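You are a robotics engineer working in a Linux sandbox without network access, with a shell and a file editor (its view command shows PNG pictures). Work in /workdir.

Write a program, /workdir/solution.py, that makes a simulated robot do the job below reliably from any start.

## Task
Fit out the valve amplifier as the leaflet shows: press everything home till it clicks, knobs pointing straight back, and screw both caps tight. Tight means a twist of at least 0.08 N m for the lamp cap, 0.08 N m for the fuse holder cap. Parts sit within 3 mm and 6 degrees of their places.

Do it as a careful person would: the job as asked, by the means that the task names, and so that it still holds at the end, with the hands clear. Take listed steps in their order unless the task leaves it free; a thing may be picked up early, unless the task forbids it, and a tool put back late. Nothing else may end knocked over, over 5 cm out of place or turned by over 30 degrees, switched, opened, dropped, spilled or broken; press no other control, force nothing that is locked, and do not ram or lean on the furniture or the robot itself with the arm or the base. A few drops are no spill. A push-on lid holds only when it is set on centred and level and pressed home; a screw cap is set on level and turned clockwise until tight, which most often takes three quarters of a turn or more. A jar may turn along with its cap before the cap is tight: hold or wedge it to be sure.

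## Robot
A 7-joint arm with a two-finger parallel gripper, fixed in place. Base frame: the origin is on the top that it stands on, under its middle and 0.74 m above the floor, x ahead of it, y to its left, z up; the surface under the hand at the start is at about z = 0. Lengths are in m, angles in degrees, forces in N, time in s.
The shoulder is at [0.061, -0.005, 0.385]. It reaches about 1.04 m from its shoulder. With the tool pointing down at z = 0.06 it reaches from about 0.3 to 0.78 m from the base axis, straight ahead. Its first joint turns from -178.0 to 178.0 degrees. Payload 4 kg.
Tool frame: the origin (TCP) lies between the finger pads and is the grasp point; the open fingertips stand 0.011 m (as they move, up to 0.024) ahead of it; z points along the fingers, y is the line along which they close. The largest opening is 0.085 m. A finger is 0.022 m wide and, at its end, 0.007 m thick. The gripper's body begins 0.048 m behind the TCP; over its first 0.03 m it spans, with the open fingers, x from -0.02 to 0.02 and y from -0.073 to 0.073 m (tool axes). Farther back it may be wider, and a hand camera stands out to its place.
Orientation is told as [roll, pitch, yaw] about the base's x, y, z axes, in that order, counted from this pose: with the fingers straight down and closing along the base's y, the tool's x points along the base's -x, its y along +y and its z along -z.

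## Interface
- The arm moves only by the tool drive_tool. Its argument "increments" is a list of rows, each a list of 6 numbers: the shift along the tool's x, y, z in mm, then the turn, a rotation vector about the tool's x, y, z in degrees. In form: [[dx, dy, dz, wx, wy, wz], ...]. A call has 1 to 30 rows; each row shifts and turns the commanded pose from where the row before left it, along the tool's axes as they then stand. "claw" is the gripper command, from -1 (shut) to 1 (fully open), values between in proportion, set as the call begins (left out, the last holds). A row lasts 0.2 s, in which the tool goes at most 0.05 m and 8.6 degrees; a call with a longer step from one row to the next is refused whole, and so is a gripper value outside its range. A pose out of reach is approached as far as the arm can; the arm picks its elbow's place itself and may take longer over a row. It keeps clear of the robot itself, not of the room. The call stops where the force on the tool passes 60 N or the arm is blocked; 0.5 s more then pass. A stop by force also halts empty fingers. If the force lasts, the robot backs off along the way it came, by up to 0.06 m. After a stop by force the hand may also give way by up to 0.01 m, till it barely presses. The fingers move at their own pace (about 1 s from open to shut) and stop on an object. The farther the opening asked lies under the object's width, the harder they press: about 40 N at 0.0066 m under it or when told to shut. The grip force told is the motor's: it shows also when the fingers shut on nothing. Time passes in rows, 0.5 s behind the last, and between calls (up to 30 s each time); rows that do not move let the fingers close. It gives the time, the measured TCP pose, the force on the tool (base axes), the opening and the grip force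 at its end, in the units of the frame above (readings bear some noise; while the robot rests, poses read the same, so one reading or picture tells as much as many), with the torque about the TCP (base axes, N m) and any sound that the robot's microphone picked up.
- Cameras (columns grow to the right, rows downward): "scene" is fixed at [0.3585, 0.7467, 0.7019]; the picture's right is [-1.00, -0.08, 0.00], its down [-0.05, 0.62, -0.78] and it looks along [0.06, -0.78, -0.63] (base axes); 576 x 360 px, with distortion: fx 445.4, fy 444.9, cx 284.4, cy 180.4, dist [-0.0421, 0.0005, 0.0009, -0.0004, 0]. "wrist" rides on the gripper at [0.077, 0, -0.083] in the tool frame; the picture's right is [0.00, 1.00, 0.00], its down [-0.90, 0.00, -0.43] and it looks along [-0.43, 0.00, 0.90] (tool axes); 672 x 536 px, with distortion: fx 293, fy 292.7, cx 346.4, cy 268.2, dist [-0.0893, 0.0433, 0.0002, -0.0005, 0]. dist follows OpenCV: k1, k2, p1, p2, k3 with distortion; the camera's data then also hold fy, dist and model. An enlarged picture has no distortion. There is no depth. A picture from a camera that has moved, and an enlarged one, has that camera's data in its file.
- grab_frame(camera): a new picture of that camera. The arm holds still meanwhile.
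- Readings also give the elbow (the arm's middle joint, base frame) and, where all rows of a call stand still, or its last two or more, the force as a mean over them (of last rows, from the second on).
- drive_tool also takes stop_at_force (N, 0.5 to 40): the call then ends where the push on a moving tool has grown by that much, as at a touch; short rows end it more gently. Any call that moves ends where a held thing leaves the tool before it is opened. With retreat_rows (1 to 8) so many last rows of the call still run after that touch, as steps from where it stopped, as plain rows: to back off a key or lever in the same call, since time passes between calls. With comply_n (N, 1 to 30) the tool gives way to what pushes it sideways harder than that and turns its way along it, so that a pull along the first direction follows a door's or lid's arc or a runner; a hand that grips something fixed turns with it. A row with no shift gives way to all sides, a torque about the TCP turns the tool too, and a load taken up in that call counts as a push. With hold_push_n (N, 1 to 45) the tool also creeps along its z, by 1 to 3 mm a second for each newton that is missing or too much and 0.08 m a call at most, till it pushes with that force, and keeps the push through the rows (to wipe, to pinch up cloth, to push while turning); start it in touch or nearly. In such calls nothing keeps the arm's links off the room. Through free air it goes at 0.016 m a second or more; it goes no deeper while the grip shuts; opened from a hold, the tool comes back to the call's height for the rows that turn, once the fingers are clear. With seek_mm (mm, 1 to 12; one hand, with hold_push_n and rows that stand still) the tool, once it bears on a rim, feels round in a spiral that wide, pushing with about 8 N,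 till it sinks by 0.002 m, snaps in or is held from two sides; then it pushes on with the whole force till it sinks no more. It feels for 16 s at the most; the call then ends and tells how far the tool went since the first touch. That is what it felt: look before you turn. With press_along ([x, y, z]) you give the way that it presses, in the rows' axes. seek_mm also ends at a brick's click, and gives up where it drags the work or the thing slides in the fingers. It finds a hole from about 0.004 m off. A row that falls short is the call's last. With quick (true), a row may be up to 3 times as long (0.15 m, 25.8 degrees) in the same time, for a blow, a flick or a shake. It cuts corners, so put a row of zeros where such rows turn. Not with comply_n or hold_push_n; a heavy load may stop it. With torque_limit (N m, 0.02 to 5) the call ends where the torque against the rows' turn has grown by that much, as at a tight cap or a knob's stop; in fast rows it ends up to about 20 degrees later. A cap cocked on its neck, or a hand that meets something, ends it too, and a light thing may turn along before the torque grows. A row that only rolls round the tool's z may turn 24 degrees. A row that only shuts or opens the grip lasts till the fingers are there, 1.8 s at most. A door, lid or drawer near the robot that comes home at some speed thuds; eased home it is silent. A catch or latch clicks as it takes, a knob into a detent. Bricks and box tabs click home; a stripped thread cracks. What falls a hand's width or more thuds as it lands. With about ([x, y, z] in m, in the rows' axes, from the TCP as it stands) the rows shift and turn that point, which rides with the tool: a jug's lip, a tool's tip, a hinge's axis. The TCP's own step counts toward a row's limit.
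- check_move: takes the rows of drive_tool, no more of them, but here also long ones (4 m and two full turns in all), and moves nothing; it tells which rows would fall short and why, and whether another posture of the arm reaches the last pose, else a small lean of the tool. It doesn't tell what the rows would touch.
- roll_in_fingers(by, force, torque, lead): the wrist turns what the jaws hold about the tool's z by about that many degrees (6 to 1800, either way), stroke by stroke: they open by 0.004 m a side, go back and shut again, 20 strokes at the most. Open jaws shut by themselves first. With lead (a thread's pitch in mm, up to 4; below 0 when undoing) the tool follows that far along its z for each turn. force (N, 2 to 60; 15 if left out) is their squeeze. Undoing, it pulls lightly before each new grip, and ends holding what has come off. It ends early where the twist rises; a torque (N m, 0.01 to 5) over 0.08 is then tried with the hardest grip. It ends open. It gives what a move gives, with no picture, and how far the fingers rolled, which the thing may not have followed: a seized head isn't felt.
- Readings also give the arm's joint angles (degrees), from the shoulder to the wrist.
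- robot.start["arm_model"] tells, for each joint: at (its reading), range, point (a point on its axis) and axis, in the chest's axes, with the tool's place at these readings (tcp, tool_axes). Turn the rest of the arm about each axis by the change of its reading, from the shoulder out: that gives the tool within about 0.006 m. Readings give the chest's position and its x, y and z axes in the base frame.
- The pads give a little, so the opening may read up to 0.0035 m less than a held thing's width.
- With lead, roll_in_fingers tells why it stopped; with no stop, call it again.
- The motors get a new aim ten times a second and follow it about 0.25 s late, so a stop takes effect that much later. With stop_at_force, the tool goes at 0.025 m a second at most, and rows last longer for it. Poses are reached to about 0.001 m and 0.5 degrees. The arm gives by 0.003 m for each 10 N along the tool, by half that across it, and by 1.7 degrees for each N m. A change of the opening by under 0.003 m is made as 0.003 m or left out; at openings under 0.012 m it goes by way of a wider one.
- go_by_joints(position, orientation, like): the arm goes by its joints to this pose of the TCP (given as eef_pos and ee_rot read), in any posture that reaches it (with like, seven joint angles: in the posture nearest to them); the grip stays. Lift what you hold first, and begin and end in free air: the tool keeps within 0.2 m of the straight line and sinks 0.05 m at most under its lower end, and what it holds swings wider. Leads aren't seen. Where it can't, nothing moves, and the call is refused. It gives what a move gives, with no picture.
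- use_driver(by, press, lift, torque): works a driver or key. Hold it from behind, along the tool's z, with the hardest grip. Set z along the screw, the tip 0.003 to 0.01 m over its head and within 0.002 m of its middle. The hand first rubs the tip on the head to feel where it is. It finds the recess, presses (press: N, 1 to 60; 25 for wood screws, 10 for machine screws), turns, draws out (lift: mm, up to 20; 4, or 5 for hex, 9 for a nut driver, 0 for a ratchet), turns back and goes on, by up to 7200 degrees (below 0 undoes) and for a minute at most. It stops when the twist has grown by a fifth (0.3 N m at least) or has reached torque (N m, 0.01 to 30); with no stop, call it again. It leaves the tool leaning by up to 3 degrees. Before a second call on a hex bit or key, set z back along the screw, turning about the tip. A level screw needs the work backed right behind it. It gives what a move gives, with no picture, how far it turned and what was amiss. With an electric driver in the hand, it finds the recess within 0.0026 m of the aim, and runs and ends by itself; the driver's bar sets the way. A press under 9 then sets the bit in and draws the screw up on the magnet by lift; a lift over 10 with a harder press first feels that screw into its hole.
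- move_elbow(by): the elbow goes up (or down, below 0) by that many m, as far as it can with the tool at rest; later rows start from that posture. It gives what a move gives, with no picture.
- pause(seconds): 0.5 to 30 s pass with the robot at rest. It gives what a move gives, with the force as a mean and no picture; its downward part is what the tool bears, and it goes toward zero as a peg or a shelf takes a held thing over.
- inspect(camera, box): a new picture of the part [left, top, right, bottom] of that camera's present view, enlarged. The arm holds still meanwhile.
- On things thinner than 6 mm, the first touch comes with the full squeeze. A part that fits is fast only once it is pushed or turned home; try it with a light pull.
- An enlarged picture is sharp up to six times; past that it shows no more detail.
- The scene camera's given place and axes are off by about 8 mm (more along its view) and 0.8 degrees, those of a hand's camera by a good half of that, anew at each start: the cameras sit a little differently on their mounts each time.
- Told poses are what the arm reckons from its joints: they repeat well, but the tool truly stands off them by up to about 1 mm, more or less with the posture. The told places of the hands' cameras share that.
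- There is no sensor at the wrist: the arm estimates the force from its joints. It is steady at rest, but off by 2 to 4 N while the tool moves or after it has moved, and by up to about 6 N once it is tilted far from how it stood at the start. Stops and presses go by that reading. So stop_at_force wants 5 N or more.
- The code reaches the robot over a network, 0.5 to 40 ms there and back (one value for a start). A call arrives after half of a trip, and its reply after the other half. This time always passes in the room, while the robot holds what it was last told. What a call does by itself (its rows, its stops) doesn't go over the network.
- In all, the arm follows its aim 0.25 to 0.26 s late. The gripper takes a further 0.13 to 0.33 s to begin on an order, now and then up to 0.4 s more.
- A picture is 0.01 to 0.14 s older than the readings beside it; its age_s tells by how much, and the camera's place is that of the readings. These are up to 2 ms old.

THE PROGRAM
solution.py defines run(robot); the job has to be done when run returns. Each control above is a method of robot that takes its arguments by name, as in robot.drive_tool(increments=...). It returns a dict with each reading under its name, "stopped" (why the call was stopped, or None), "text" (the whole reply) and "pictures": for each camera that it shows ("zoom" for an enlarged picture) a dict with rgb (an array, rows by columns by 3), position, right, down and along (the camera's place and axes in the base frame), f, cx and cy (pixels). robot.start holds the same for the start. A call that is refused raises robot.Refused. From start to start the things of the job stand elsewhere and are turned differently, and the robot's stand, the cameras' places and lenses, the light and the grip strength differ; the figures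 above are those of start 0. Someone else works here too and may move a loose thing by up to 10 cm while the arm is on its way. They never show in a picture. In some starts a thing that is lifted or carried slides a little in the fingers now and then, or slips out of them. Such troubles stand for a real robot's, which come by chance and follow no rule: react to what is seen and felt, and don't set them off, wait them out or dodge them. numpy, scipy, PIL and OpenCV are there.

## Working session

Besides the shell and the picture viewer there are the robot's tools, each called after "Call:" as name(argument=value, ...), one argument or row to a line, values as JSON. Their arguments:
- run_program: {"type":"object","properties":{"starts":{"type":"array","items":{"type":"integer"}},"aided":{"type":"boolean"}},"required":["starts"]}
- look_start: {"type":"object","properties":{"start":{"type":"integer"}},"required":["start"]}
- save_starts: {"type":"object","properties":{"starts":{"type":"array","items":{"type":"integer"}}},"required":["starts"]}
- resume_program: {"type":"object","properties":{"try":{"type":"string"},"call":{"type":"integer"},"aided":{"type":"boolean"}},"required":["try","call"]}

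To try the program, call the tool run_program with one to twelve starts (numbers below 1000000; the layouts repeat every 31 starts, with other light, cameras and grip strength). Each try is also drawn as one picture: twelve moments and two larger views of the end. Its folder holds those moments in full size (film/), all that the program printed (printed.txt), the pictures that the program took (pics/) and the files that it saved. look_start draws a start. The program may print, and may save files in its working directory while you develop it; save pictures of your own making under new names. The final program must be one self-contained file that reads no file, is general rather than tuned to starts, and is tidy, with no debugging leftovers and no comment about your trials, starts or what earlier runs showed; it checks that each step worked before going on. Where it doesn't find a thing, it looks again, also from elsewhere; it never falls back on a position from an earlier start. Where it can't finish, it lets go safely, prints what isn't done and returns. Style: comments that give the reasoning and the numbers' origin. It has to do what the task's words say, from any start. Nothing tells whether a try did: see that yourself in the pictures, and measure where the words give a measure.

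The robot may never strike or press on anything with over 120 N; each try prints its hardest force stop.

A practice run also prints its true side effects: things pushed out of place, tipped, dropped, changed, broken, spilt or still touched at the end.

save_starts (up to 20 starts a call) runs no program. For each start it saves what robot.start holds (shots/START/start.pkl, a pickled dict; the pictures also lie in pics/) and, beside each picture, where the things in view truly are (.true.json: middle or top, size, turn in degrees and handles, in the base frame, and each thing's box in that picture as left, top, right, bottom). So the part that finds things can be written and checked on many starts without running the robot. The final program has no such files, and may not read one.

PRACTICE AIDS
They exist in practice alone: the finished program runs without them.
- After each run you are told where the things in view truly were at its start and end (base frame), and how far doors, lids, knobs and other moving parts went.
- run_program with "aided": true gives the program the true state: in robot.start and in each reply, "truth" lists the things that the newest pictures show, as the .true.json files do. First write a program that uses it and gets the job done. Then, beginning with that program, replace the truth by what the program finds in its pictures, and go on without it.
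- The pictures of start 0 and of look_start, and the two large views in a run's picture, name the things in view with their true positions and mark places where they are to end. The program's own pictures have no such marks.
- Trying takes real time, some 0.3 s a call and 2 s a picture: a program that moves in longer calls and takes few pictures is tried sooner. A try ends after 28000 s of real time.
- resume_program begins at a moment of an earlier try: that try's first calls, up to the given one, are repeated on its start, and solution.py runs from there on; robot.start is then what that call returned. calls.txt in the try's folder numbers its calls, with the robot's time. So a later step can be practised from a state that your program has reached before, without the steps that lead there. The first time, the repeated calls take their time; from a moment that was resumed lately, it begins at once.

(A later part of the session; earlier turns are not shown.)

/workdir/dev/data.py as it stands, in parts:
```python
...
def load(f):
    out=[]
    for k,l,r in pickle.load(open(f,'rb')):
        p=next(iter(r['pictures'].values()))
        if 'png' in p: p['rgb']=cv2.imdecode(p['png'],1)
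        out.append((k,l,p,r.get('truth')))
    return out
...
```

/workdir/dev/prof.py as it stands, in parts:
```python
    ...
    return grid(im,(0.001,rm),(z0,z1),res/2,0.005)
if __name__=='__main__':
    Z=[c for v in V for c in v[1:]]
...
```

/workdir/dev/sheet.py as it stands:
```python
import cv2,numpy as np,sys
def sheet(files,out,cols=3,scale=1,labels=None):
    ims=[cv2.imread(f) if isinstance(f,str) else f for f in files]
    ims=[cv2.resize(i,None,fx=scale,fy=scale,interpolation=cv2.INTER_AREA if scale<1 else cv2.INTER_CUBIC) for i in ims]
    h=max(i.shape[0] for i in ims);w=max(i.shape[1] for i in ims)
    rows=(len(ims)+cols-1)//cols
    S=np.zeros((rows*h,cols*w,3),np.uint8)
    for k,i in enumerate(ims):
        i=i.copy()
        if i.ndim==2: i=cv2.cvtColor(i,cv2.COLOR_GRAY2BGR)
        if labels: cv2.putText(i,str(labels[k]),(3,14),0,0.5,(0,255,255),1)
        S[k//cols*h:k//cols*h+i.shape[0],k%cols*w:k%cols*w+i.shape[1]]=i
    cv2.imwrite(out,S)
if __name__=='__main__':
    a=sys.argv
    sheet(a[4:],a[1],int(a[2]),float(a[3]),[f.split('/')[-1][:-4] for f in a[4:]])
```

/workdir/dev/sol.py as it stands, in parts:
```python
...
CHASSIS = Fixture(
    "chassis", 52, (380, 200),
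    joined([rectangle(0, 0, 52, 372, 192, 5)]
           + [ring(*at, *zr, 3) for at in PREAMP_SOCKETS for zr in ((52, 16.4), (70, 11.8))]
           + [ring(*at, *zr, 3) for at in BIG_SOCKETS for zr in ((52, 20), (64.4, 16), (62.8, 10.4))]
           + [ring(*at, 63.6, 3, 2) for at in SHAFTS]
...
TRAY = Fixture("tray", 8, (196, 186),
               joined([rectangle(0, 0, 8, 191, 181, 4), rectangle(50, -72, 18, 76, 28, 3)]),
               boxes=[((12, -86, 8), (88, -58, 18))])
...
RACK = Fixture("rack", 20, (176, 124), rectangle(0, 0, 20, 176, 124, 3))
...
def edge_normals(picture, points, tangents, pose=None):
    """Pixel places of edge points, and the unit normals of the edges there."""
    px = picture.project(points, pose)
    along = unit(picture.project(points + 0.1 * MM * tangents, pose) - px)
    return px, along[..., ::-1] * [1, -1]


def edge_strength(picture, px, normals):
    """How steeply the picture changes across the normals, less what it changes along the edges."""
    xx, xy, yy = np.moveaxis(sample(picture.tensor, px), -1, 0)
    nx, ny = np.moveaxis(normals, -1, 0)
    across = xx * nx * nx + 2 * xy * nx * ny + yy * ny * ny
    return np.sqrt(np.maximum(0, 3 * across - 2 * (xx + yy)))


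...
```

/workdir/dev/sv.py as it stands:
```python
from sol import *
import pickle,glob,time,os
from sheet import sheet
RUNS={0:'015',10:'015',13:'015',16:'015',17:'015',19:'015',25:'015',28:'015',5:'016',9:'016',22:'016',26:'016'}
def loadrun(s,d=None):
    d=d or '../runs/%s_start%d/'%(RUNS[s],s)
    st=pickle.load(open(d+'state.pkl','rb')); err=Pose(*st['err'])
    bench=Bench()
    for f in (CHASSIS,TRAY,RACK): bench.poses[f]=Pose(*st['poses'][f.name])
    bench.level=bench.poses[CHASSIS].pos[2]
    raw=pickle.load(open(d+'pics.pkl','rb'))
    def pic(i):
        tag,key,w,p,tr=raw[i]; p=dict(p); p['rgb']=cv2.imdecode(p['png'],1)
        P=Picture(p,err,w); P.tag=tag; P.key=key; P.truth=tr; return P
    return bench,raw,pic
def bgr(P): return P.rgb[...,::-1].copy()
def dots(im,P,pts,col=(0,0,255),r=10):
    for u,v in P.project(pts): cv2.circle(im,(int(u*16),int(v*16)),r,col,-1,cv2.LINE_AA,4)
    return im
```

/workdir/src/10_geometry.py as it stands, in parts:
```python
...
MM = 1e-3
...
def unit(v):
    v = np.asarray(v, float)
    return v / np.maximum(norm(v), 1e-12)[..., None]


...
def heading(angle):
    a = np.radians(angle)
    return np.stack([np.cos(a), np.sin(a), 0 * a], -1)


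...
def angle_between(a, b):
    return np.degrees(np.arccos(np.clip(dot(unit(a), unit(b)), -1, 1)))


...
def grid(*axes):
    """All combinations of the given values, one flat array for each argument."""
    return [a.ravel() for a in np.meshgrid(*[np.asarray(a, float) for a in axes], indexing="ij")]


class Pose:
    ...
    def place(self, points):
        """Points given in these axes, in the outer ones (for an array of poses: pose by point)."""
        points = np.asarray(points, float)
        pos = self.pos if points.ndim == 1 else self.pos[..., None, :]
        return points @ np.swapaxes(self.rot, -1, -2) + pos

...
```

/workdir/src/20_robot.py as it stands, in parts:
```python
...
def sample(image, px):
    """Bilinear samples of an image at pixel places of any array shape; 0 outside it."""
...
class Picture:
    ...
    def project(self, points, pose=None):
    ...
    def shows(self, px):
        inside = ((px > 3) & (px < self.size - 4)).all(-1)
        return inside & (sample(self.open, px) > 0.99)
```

View /workdir/view/a.png

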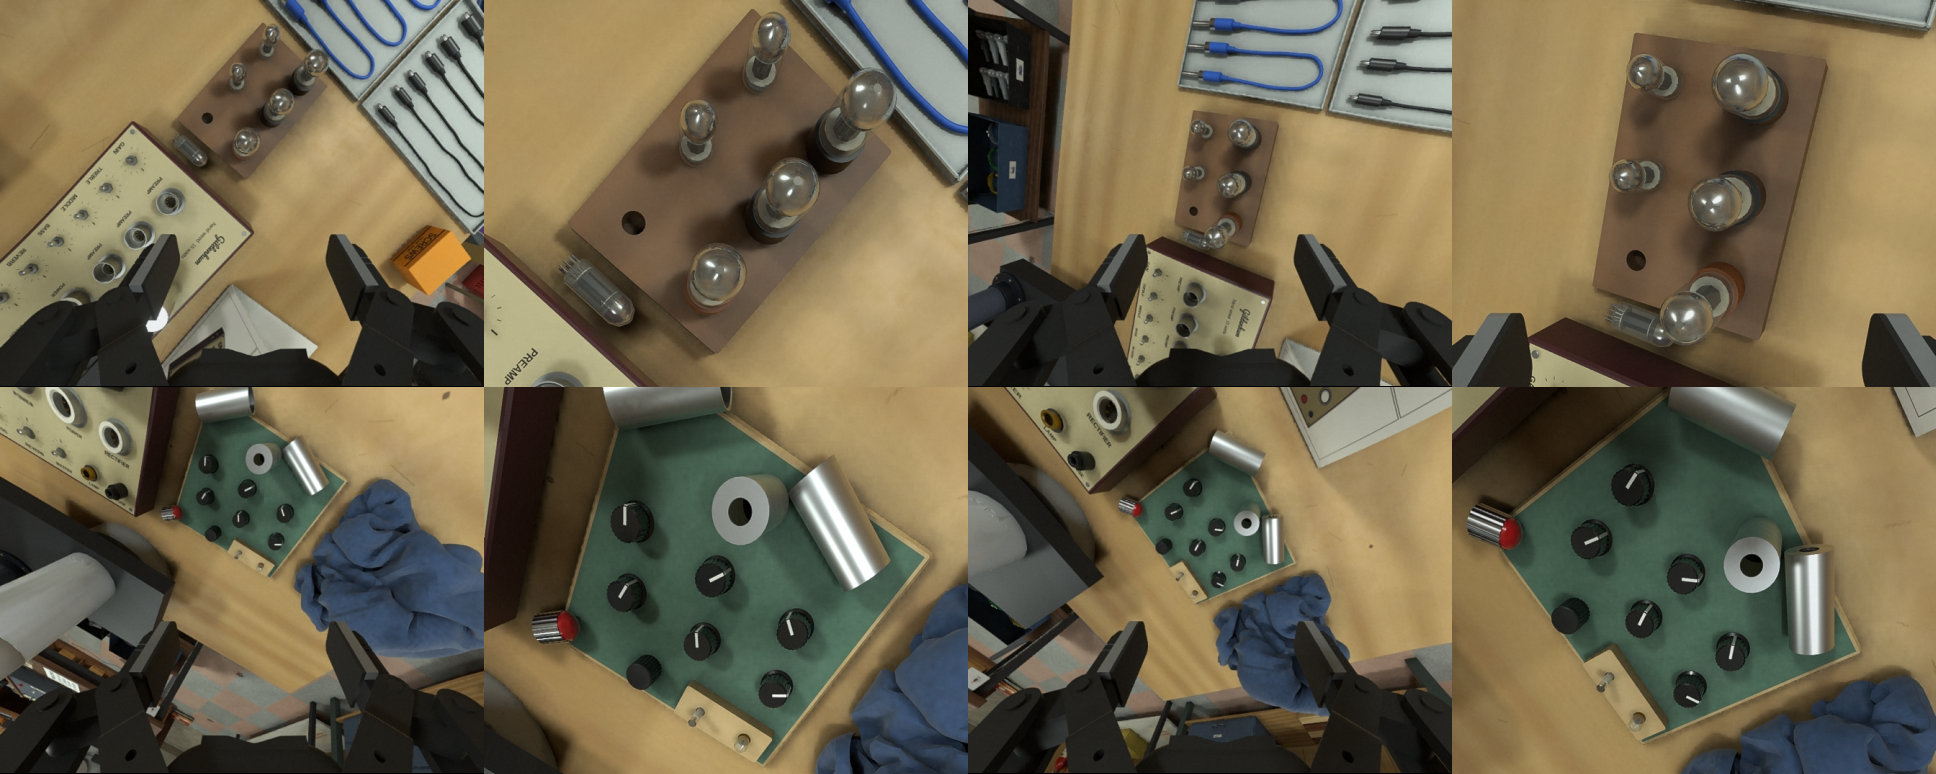

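```bash
cd /workdir/dev; python3 -c "
from sv import *
for s in RUNS:
    L=pickle.load(open('../runs/%s_start%d/lying.pkl'%(RUNS[s],s),'rb'))
    for t in L:
        if 'yaw' in t: print(s,{k:v for k,v in t.items() if k!='box'})
" | cut -c1-220
python3 -c "
from sv import *
ims=[];lab=[]
for s,ids in ((26,(36,38,42,44,54,56)),(25,(30,32,34)),(13,(24,26,28))):
    b,raw,pic=loadrun(s)
    for i in ids: ims.append(bgr(pic(i))); lab.append('%d %d'%(s,i))
sheet(ims,'../view/a.png',4,0.72,lab)
"
```

```text
0 {'name': 'preamp valve', 'centre': [0.543, 0.267, 0.011], 'size': [0.021, 0.021, 0.055], 'yaw': -145.0, 'tilt': 90, 'foot_top_z': [0.0, 0.021]}
0 {'name': 'valve shield', 'centre': [0.162, -0.332, 0.022], 'size': [0.029, 0.029, 0.062], 'yaw': 73.0, 'tilt': 89, 'foot_top_z': [0.004, 0.04]}
0 {'name': 'valve shield', 'centre': [0.125, -0.384, 0.022], 'size': [0.029, 0.029, 0.062], 'yaw': -146.0, 'tilt': 89, 'foot_top_z': [0.004, 0.04]}
10 {'name': 'valve shield', 'centre': [0.138, -0.378, 0.022], 'size': [0.029, 0.029, 0.062], 'yaw': 60.0, 'tilt': 90, 'foot_top_z': [0.008, 0.037]}
13 {'name': 'valve shield', 'centre': [0.37, -0.095, 0.022], 'size': [0.029, 0.029, 0.062], 'yaw': -142.0, 'tilt': 89, 'foot_top_z': [0.004, 0.04]}
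13 {'name': 'preamp valve', 'centre': [0.245, 0.369, 0.011], 'size': [0.021, 0.021, 0.055], 'yaw': 0.0, 'tilt': 90, 'foot_top_z': [0.0, 0.021]}
13 {'name': 'valve shield', 'centre': [0.361, -0.21, 0.022], 'size': [0.029, 0.029, 0.062], 'yaw': -24.0, 'tilt': 90, 'foot_top_z': [0.007, 0.038]}
16 {'name': 'valve shield', 'centre': [0.386, -0.024, 0.02], 'size': [0.029, 0.029, 0.062], 'yaw': 6.0, 'tilt': 102, 'foot_top_z': [0.0, 0.041]}
16 {'name': 'preamp valve', 'centre': [0.204, 0.418, 0.011], 'size': [0.021, 0.021, 0.055], 'yaw': -4.0, 'tilt': 90, 'foot_top_z': [0.0, 0.021]}
17 {'name': 'valve shield', 'centre': [0.25, -0.33, 0.014], 'size': [0.029, 0.029, 0.062], 'yaw': -50.0, 'tilt': 90, 'foot_top_z': [-0.003, 0.032]}
17 {'name': 'preamp valve', 'centre': [0.479, 0.204, 0.011], 'size': [0.021, 0.021, 0.055], 'yaw': 108.0, 'tilt': 90, 'foot_top_z': [0.0, 0.021]}
17 {'name': 'valve shield', 'centre': [0.185, -0.352, 0.021], 'size': [0.029, 0.029, 0.062], 'yaw': -101.0, 'tilt': 104, 'foot_top_z': [-0.002, 0.045]}
17 {'name': 'preamp valve', 'centre': [0.531, 0.256, 0.011], 'size': [0.021, 0.021, 0.055], 'yaw': 69.0, 'tilt': 90, 'foot_top_z': [0.0, 0.021]}
17 {'name': 'valve shield', 'centre': [0.107, -0.396, 0.022], 'size': [0.029, 0.029, 0.062], 'yaw': 58.0, 'tilt': 91, 'foot_top_z': [0.004, 0.04]}
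19 {'name': 'valve shield', 'centre': [0.217, -0.395, 0.014], 'size': [0.029, 0.029, 0.062], 'yaw': -45.0, 'tilt': 90, 'foot_top_z': [-0.004, 0.033]}
19 {'name': 'preamp valve', 'centre': [0.577, 0.112, 0.01], 'size': [0.021, 0.021, 0.055], 'yaw': 121.0, 'tilt': 90, 'foot_top_z': [-0.003, 0.023]}
25 {'name': 'valve shield', 'centre': [0.299, -0.166, 0.021], 'size': [0.029, 0.029, 0.062], 'yaw': 135.0, 'tilt': 101, 'foot_top_z': [-0.005, 0.046]}
25 {'name': 'valve shield', 'centre': [0.221, -0.278, 0.022], 'size': [0.029, 0.029, 0.062], 'yaw': 47.0, 'tilt': 89, 'foot_top_z': [0.004, 0.04]}
25 {'name': 'preamp valve', 'centre': [0.587, 0.321, 0.011], 'size': [0.021, 0.021, 0.055], 'yaw': 55.0, 'tilt': 90, 'foot_top_z': [0.0, 0.021]}
25 {'name': 'valve shield', 'centre': [0.179, -0.327, 0.022], 'size': [0.029, 0.029, 0.062], 'yaw': -155.0, 'tilt': 89, 'foot_top_z': [0.004, 0.04]}
25 {'name': 'pilot bulb', 'centre': [0.147, -0.303, 0.013], 'size': [0.011, 0.011, 0.028], 'yaw': 53.0, 'tilt': 88, 'foot_top_z': [0.006, 0.02]}
28 {'name': 'valve shield', 'centre': [0.369, -0.054, 0.022], 'size': [0.029, 0.029, 0.062], 'yaw': 150.0, 'tilt': 90, 'foot_top_z': [0.008, 0.037]}
28 {'name': 'preamp valve', 'centre': [0.226, 0.417, 0.011], 'size': [0.021, 0.021, 0.055], 'yaw': 166.0, 'tilt': 90, 'foot_top_z': [0.0, 0.021]}
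5 {'name': 'preamp valve', 'centre': [0.247, 0.527, 0.011], 'size': [0.021, 0.021, 0.055], 'yaw': 167.0, 'tilt': 90, 'foot_top_z': [0.0, 0.021]}
5 {'name': 'valve shield', 'centre': [0.36, -0.162, 0.022], 'size': [0.029, 0.029, 0.062], 'yaw': 101.0, 'tilt': 90, 'foot_top_z': [0.008, 0.037]}
9 {'name': 'preamp valve', 'centre': [0.193, 0.516, 0.011], 'size': [0.021, 0.021, 0.055], 'yaw': -87.0, 'tilt': 90, 'foot_top_z': [0.0, 0.021]}
9 {'name': 'valve shield', 'centre': [0.372, -0.233, 0.022], 'size': [0.029, 0.029, 0.062], 'yaw': 163.0, 'tilt': 89, 'foot_top_z': [0.005, 0.04]}
9 {'name': 'rectifier valve', 'centre': [0.358, 0.405, 0.015], 'size': [0.032, 0.032, 0.091], 'yaw': -16.0, 'tilt': 92, 'foot_top_z': [-0.006, 0.037]}
22 {'name': 'preamp valve', 'centre': [0.191, 0.543, 0.011], 'size': [0.021, 0.021, 0.055], 'yaw': 105.0, 'tilt': 90, 'foot_top_z': [0.0, 0.021]}
22 {'name': 'valve shield', 'centre': [0.361, -0.109, 0.022], 'size': [0.029, 0.029, 0.062], 'yaw': 171.0, 'tilt': 90, 'foot_top_z': [0.008, 0.037]}
22 {'name': 'valve shield', 'centre': [0.517, -0.195, 0.014], 'size': [0.029, 0.029, 0.062], 'yaw': -172.0, 'tilt': 90, 'foot_top_z': [-0.005, 0.034]}
26 {'name': 'preamp valve', 'centre': [0.168, 0.618, 0.01], 'size': [0.021, 0.021, 0.055], 'yaw': 172.0, 'tilt': 90, 'foot_top_z': [-0.003, 0.023]}
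26 {'name': 'valve shield', 'centre': [0.368, -0.107, 0.022], 'size': [0.029, 0.029, 0.062], 'yaw': 86.0, 'tilt': 89, 'foot_top_z': [0.004, 0.04]}
26 {'name': 'preamp valve', 'centre': [0.196, 0.429, 0.01], 'size': [0.021, 0.021, 0.055], 'yaw': -160.0, 'tilt': 90, 'foot_top_z': [-0.003, 0.023]}
26 {'name': 'valve shield', 'centre': [0.341, -0.174, 0.022], 'size': [0.029, 0.029, 0.062], 'yaw': -125.0, 'tilt': 90, 'foot_top_z': [0.003, 0.042]}
26 {'name': 'power valve', 'centre': [0.306, 0.632, 0.016], 'size': [0.032, 0.032, 0.081], 'yaw': 31.0, 'tilt': 93, 'foot_top_z': [-0.003, 0.034]}
26 {'name': 'rectifier valve', 'centre': [0.35, 0.45, 0.015], 'size': [0.032, 0.032, 0.091], 'yaw': -169.0, 'tilt': 92, 'foot_top_z': [-0.006, 0.037]}
```

View /workdir/view/a.png

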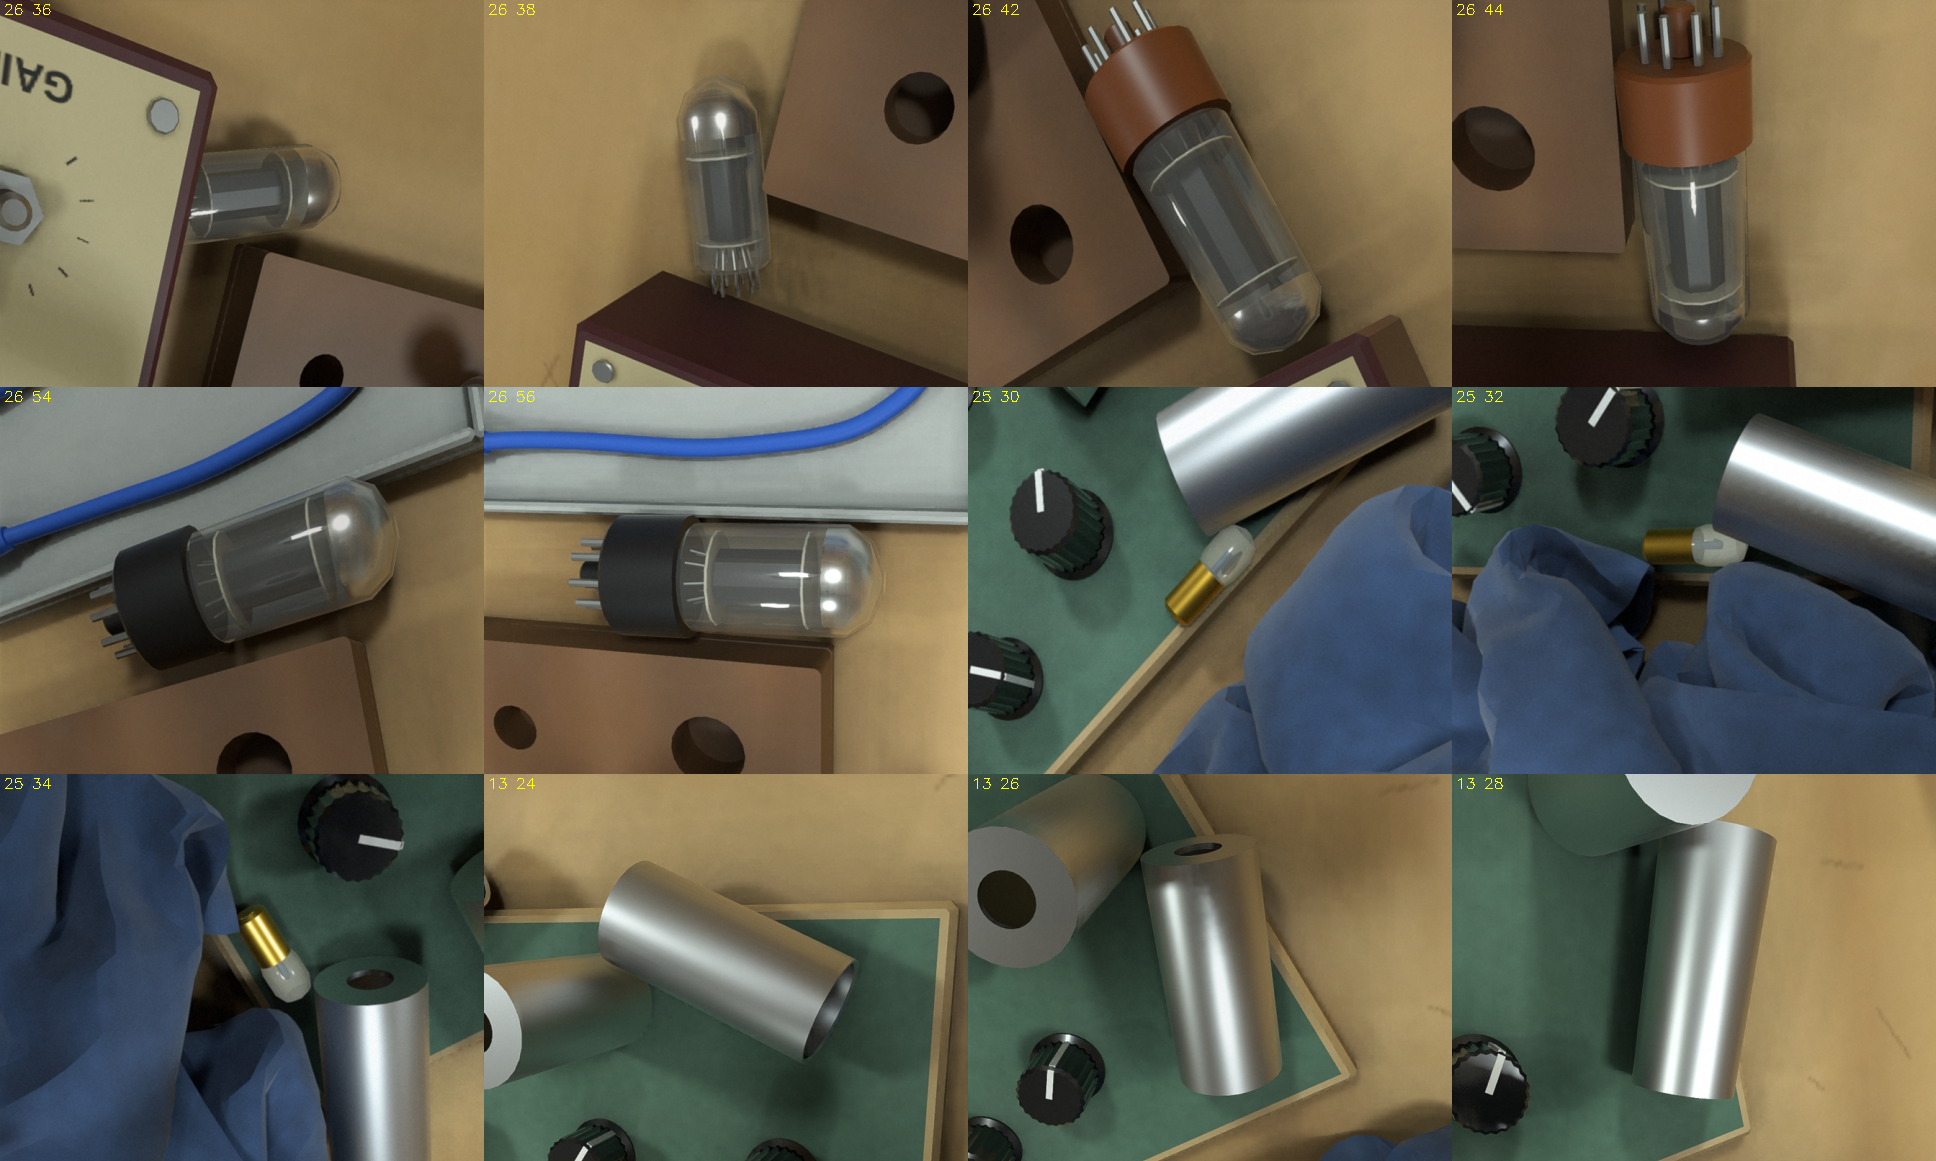

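```bash
cd /workdir/dev; python3 -c "
from sv import *
ims=[];lab=[]
for s in RUNS:
    b,raw,pic=loadrun(s)
    ims.append(bgr(pic(17))); lab.append(s)
sheet(ims,'../view/a.png',4,0.72,lab)
"
```

```text
(no output)
```

View /workdir/view/a.png

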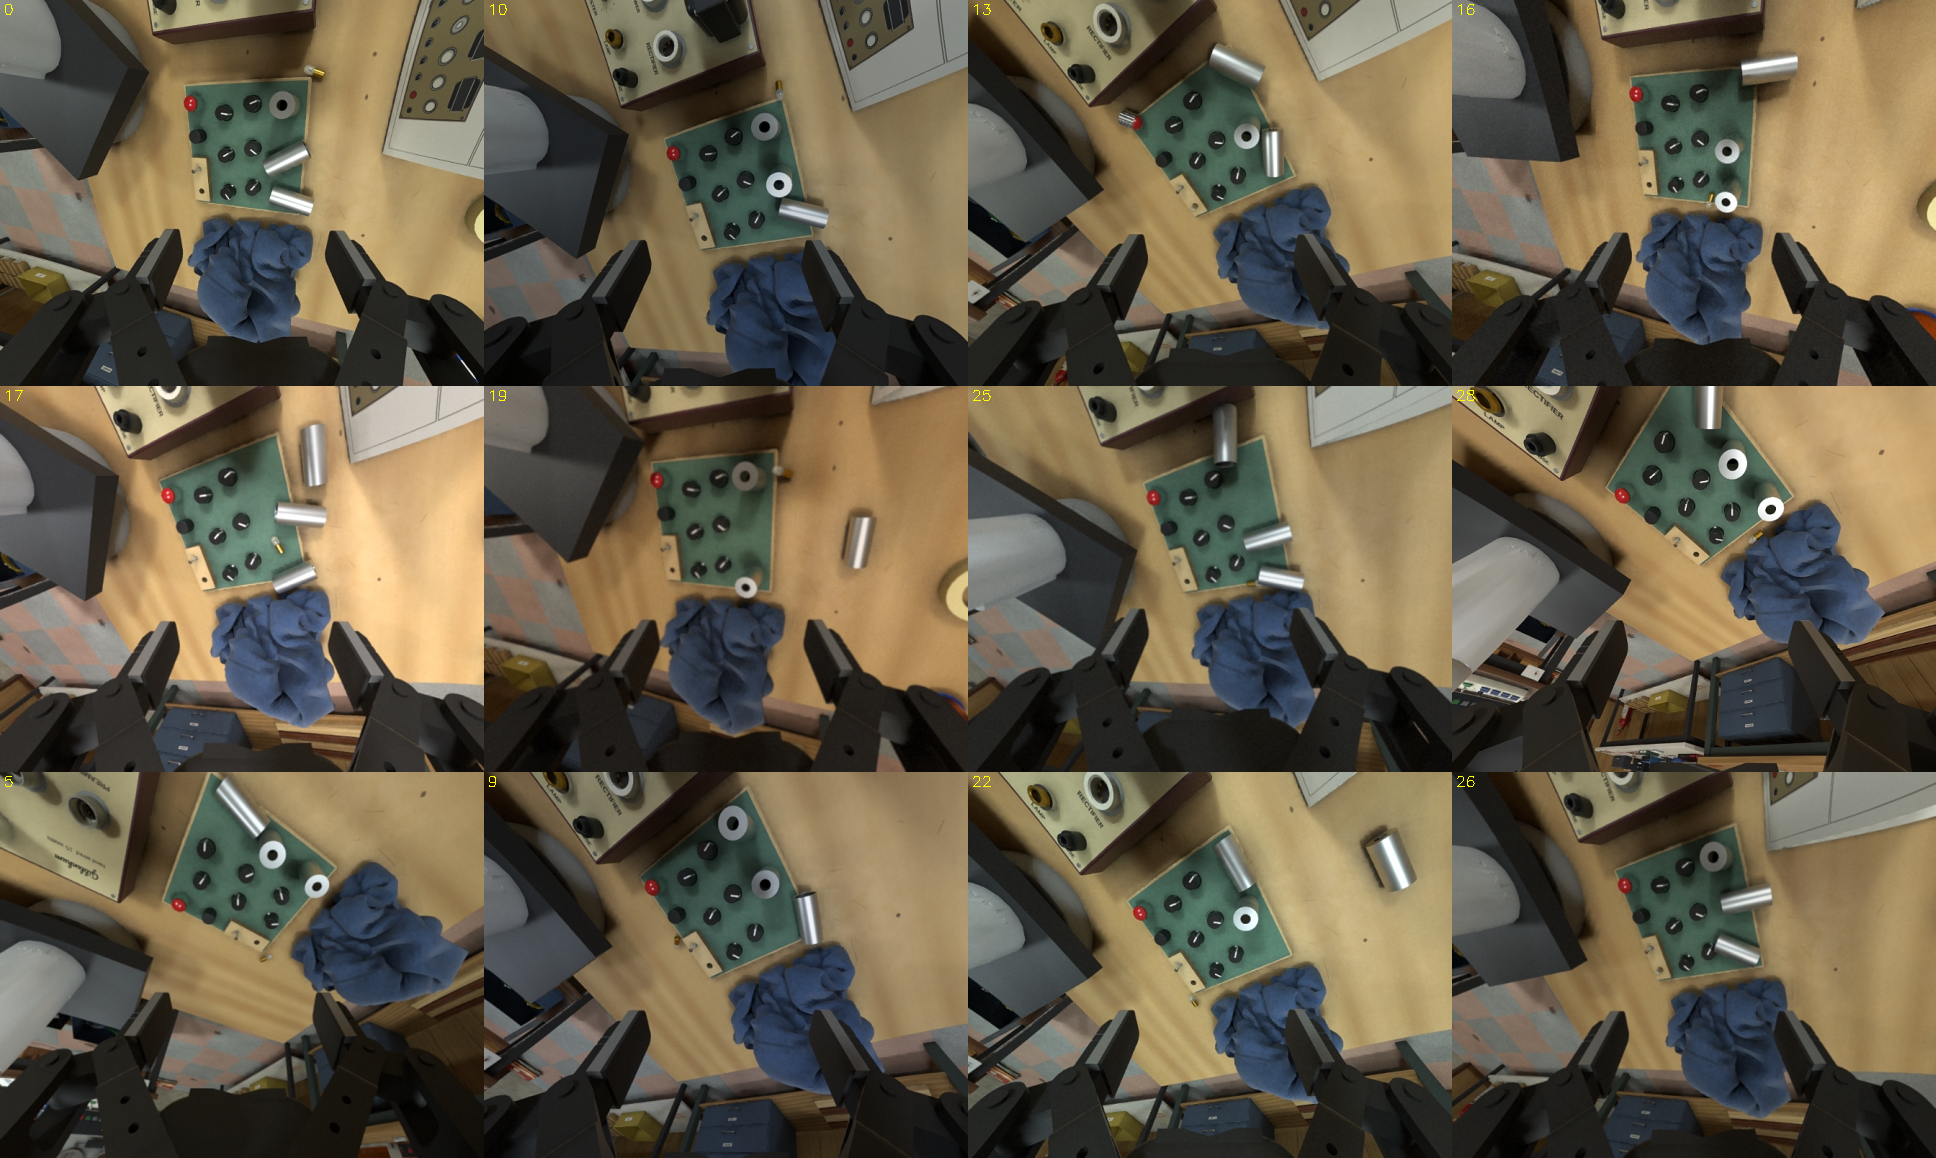

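```bash
cd /workdir/dev
python3 -c "
from sv import *
def med(P,pts):
    px=P.project(pts); ok=P.shows(px)
    return np.median(sample(P.rgb,px[ok]),0) if ok.sum()>30 else None
def g(pose,xs,ys,z):
    x,y=grid(xs,ys); return pose.place(np.c_[x,y,0*x+z]*MM)
ch=lambda c:(100*np.log(c[[0,2]]/c[1])).round().astype(int)
for s in RUNS:
    b,raw,pic=loadrun(s); out=[]
    C=[med(pic(i),g(b.poses[CHASSIS],np.arange(-180,180,5),np.arange(-90,40,5),52)) for i in range(1,7)]
    c=np.median(C,0)
    r=[med(pic(i),g(b.poses[RACK],np.arange(-80,80,5),np.arange(-58,58,5),20)) for i in (7,8,9,10)]
    f=[med(pic(i),g(b.poses[TRAY],np.arange(-90,90,5),np.arange(-85,85,5),8)) for i in (15,16,17,18)]
    t=[med(pic(i),g(b.poses[TRAY],np.arange(-90,90,5),np.arange(100,180,5),0)) for i in (15,17,19,21)]; t=[x for x in t if x is not None]
    print(s,'plate',c,ch(c),np.array(C)[:,1],'rack',np.median(r,0),ch(np.median(r,0))-ch(c),'felt',np.median(f,0),ch(np.median(f,0))-ch(c),'table',np.median(t,0),ch(np.median(t,0))-ch(c))
"
```

```text
0 plate [166.  162.  124.5] [  2 -26] [162. 162. 162. 184. 171. 140.] rack [102.5  84.   64. ] [18 -1] felt [62.  82.5 68. ] [-31   7] table [179.5  153.5  102.75] [ 14 -14]
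10 plate [138. 138. 114.] [  0 -19] [132.5 140.  136.  144.  150.  125. ] rack [82.5 70.  56.5] [16 -2] felt [49.  67.  59.5] [-31   7] table [149.   130.5   94.75] [ 13 -13]
13 plate [163.5 159.5 123. ] [  2 -26] [160. 160. 152. 164. 159. 140.] rack [97.  79.5 60. ] [18 -2] felt [62.75 83.5  69.  ] [-31   7] table [166.25 143.5   97.  ] [ 13 -13]
16 plate [186. 178. 141.] [  4 -23] [191. 193. 164. 188. 168. 151.] rack [114.75  91.5   70.  ] [19 -4] felt [65.  85.  70.5] [-31   4] table [182.5 152.5 103. ] [ 14 -16]
17 plate [242.5 227.5 185.5] [  6 -20] [249. 235. 205. 247. 220. 180.] rack [153.5 119.   94. ] [19 -4] felt [ 91.  114.5  99. ] [-29   5] table [210.   177.5  132.25] [11 -9]
19 plate [182.  163.5 125. ] [ 11 -27] [177. 163. 142. 170. 164. 134.] rack [105.5  79.5  58. ] [17 -5] felt [58.5 71.5 56. ] [-31   3] table [170.5  133.75  87.  ] [ 13 -16]
25 plate [181. 179. 145.] [  1 -21] [182. 188. 174. 184. 176. 164.] rack [104.5   88.25  70.  ] [16 -2] felt [61.  83.  71.5] [-32   6] table [164.  142.  100.5] [ 13 -14]
28 plate [192.5 181.  141. ] [  6 -25] [174. 181. 181. 185. 192. 153.] rack [124.    98.75  76.  ] [17 -1] felt [70.5 90.  75. ] [-30   7] table [195. 161. 111.] [ 13 -12]
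5 plate [170.  166.  131.5] [  2 -23] [177.  151.5 162.  170.  170.  119. ] rack [93.5 76.  58. ] [19 -4] felt [63.5 85.  72. ] [-31   6] table [166.5 144.  100. ] [ 13 -13]
9 plate [161.  158.5 133.5] [  2 -17] [162. 163. 144. 155. 163. 141.] rack [94.5 77.  62.5] [18 -4] felt [49.5 67.5 60.5] [-33   6] table [151.  131.   95.5] [ 12 -15]
22 plate [183. 186. 150.] [ -2 -22] [184. 188. 182. 202. 190. 177.] rack [104.5   88.75  69.5 ] [18 -2] felt [71.25 99.5  86.  ] [-31   7] table [190.75 171.   121.75] [ 13 -12]
26 plate [155.5 149.5 116. ] [  4 -25] [141. 158. 139. 161. 173. 134.] rack [103.5  81.5  61. ] [20 -4] felt [56. 74. 62.] [-32   7] table [141.75 126.5   87.  ] [  7 -12]
```

```bash
cd /workdir/dev; cat >> sv.py <<'EOF'
def med(P,pts):
    px=P.project(pts); ok=P.shows(px)
    return np.median(sample(P.rgb,px[ok]),0) if ok.sum()>30 else None
def gridpts(pose,xs,ys,z):
    x,y=grid(xs,ys); return pose.place(np.c_[x,y,0*x+z]*MM)
def plate(b,pic): return np.median([med(pic(i),gridpts(b.poses[CHASSIS],np.arange(-180,180,5),np.arange(-90,40,5),52)) for i in range(1,7)],0)
EOF
python3 -c "
from sv import *
ims=[];lab=[];H=[]
for s,ids in ((26,(38,42,56)),(25,(30,)),(17,(18,10)),(19,(17,)),(13,(16,))):
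    b,raw,pic=loadrun(s); c=plate(b,pic)
    for i in ids:
        P=pic(i); f=cv2.GaussianBlur(P.rgb.astype(np.float32),(0,0),1)/c*[175,170,137]
        L=np.log(f+4); u=100*(L[...,0]-L[...,1]); v=100*(L[...,2]-L[...,1])
        h=np.histogram2d(v.ravel(),u.ravel(),[np.arange(-160,80.1,1),np.arange(-80,120.1,1)])[0]; H.append(h)
        ims.append(np.clip(np.dstack([128+2.5*v,128-0*u,128+2.5*u]),0,255).astype(np.uint8)); lab.append('%d %d'%(s,i))
sheet(ims,'../view/a.png',4,0.6,lab)
h=np.log1p(sum(H)); im=cv2.applyColorMap(cv2.resize((h/h.max()*255).astype(np.uint8),None,fx=3,fy=3,interpolation=0),cv2.COLORMAP_INFERNO)
for u in range(-80,120,20): cv2.line(im,((u+80)*3,0),((u+80)*3,720),(90,90,90)); cv2.putText(im,str(u),((u+80)*3,10),0,.4,(255,255,255))
for v in range(-160,80,20): cv2.line(im,(0,(v+160)*3),(600,(v+160)*3),(90,90,90)); cv2.putText(im,str(v),(0,(v+160)*3),0,.4,(255,255,255))
cv2.imwrite('../view/b.png',im)
"
```

```text
(no output)
```

View /workdir/view/a.png

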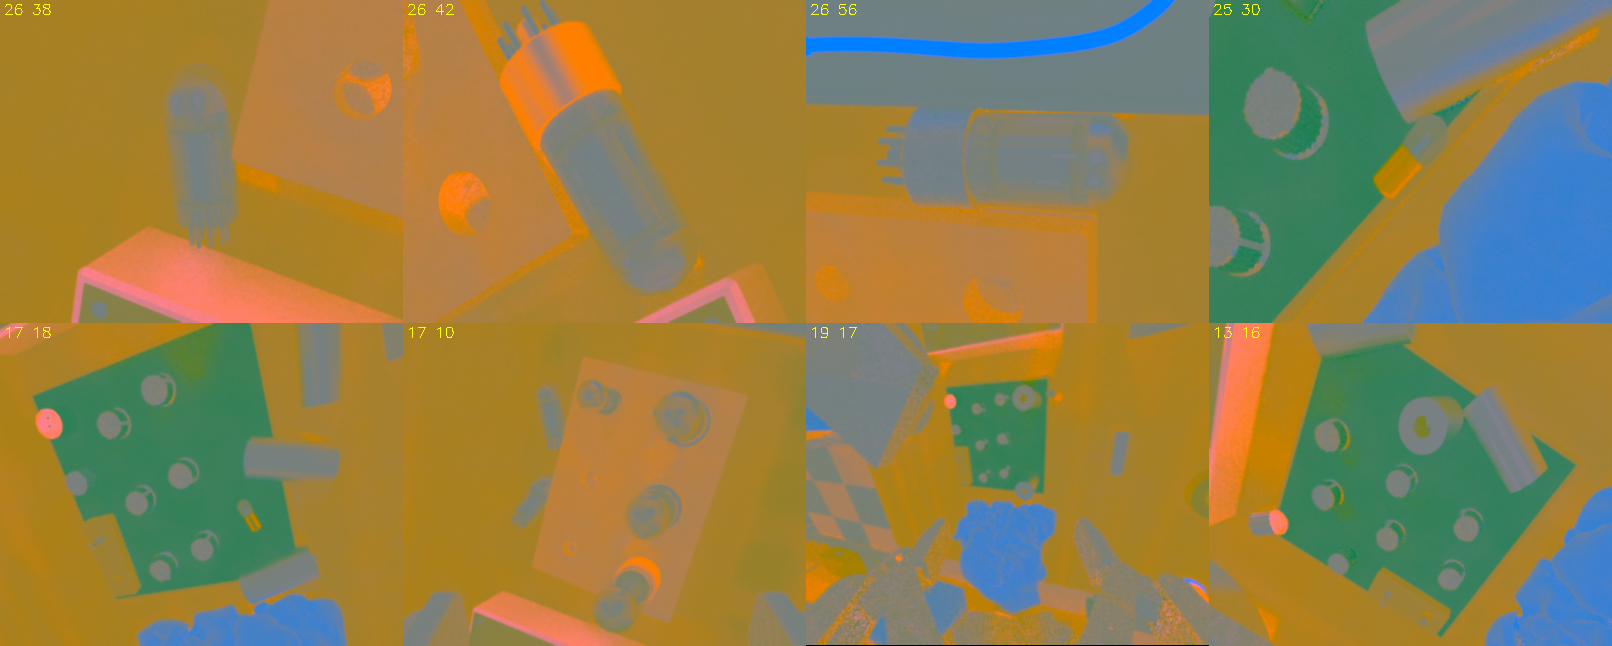

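View /workdir/view/b.png

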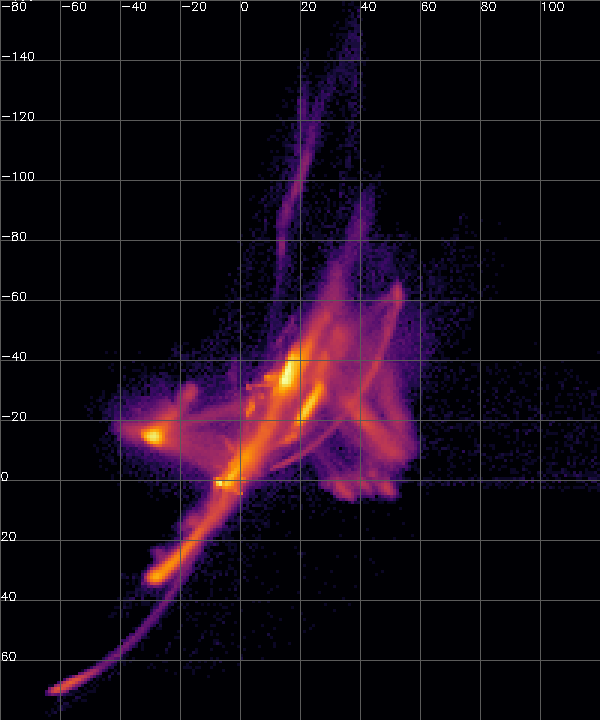

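```bash
cd /workdir/dev; cat > rect.py <<'EOF'
from sv import *
def rectify(P,mid,axis,L,R,res=0.125):
    side=unit(np.cross(axis,P.pose.pos-mid))
    a=np.arange(-L/2-6,L/2+6,res); b=np.arange(-R-5,R+5,res)
    pts=mid+a[None,:,None]*MM*axis+b[:,None,None]*MM*side
    im=sample(P.rgb,P.project(pts))[...,::-1].copy()
    im=(255*(im/255.)**0.7).astype(np.uint8)
    for z in range(0,int(L)+6,5):
        x=int((z+6)/res); cv2.line(im,(x,0),(x,14 if z%10 else im.shape[0]),(0,255,0),1); cv2.putText(im,str(z),(x+2,26),0,.4,(0,255,255))
    for r in range(-20,21,5):
        y=int((r+R+5)/res); cv2.line(im,(0,y),(30,y),(0,255,0),1); cv2.line(im,(im.shape[1]-30,y),(im.shape[1],y),(0,255,0),1)
    cv2.putText(im,'%.0f'%angle_between(axis,P.pose.pos-mid),(2,im.shape[0]-4),0,.5,(0,255,255))
    return im
def lying_axis(Ps,mid,L,R):
    best=[]
    for yaw in np.arange(0,180,1.):
        ax=heading(yaw); s=0
        for P in Ps:
            side=unit(np.cross(ax,P.pose.pos-mid)); t=np.linspace(-L/3,L/3,20)[:,None]*MM
            for sg in(-1,1):
                v=[]
                for dr in np.arange(-1.5,1.6,.25):
                    px,n=edge_normals(P,mid+t*ax+sg*(R+dr)*MM*side,np.tile(ax,(20,1))); v.append(np.sqrt(edge_strength(P,px,n)).mean())
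                s+=max(v)
        best.append(s)
    return float(np.argmax(best))
if __name__=='__main__':
    ims=[]
    for s,i0,c,L,R,flip in ((26,42,[0.35,0.45,0.015],91,14.2,0),(26,54,[0.306,0.632,0.016],81,14.2,0),(9,42,[0.193,0.516,0.011],55,10.4,0),(25,30,[0.147,-0.303,0.013],28,5,0)):
        b,raw,pic=loadrun(s); Ps=[pic(i) for i in (i0,i0+2,i0+4)]; c=np.array(c)+[0,0,b.level]
        yaw=lying_axis(Ps,c,L,R); print(s,yaw)
        Ps.sort(key=lambda P:abs(angle_between(heading(yaw),P.pose.pos-c)-90))
        ims+=[rectify(P,c,heading(yaw+flip),L,R+2,0.115 if L>30 else 0.06) for P in Ps[:2]]
    sheet(ims,'../view/a.png',2,1)
EOF
python3 rect.py
```

```text
26 93.0
26 0.0
9 94.0
25 134.0
```

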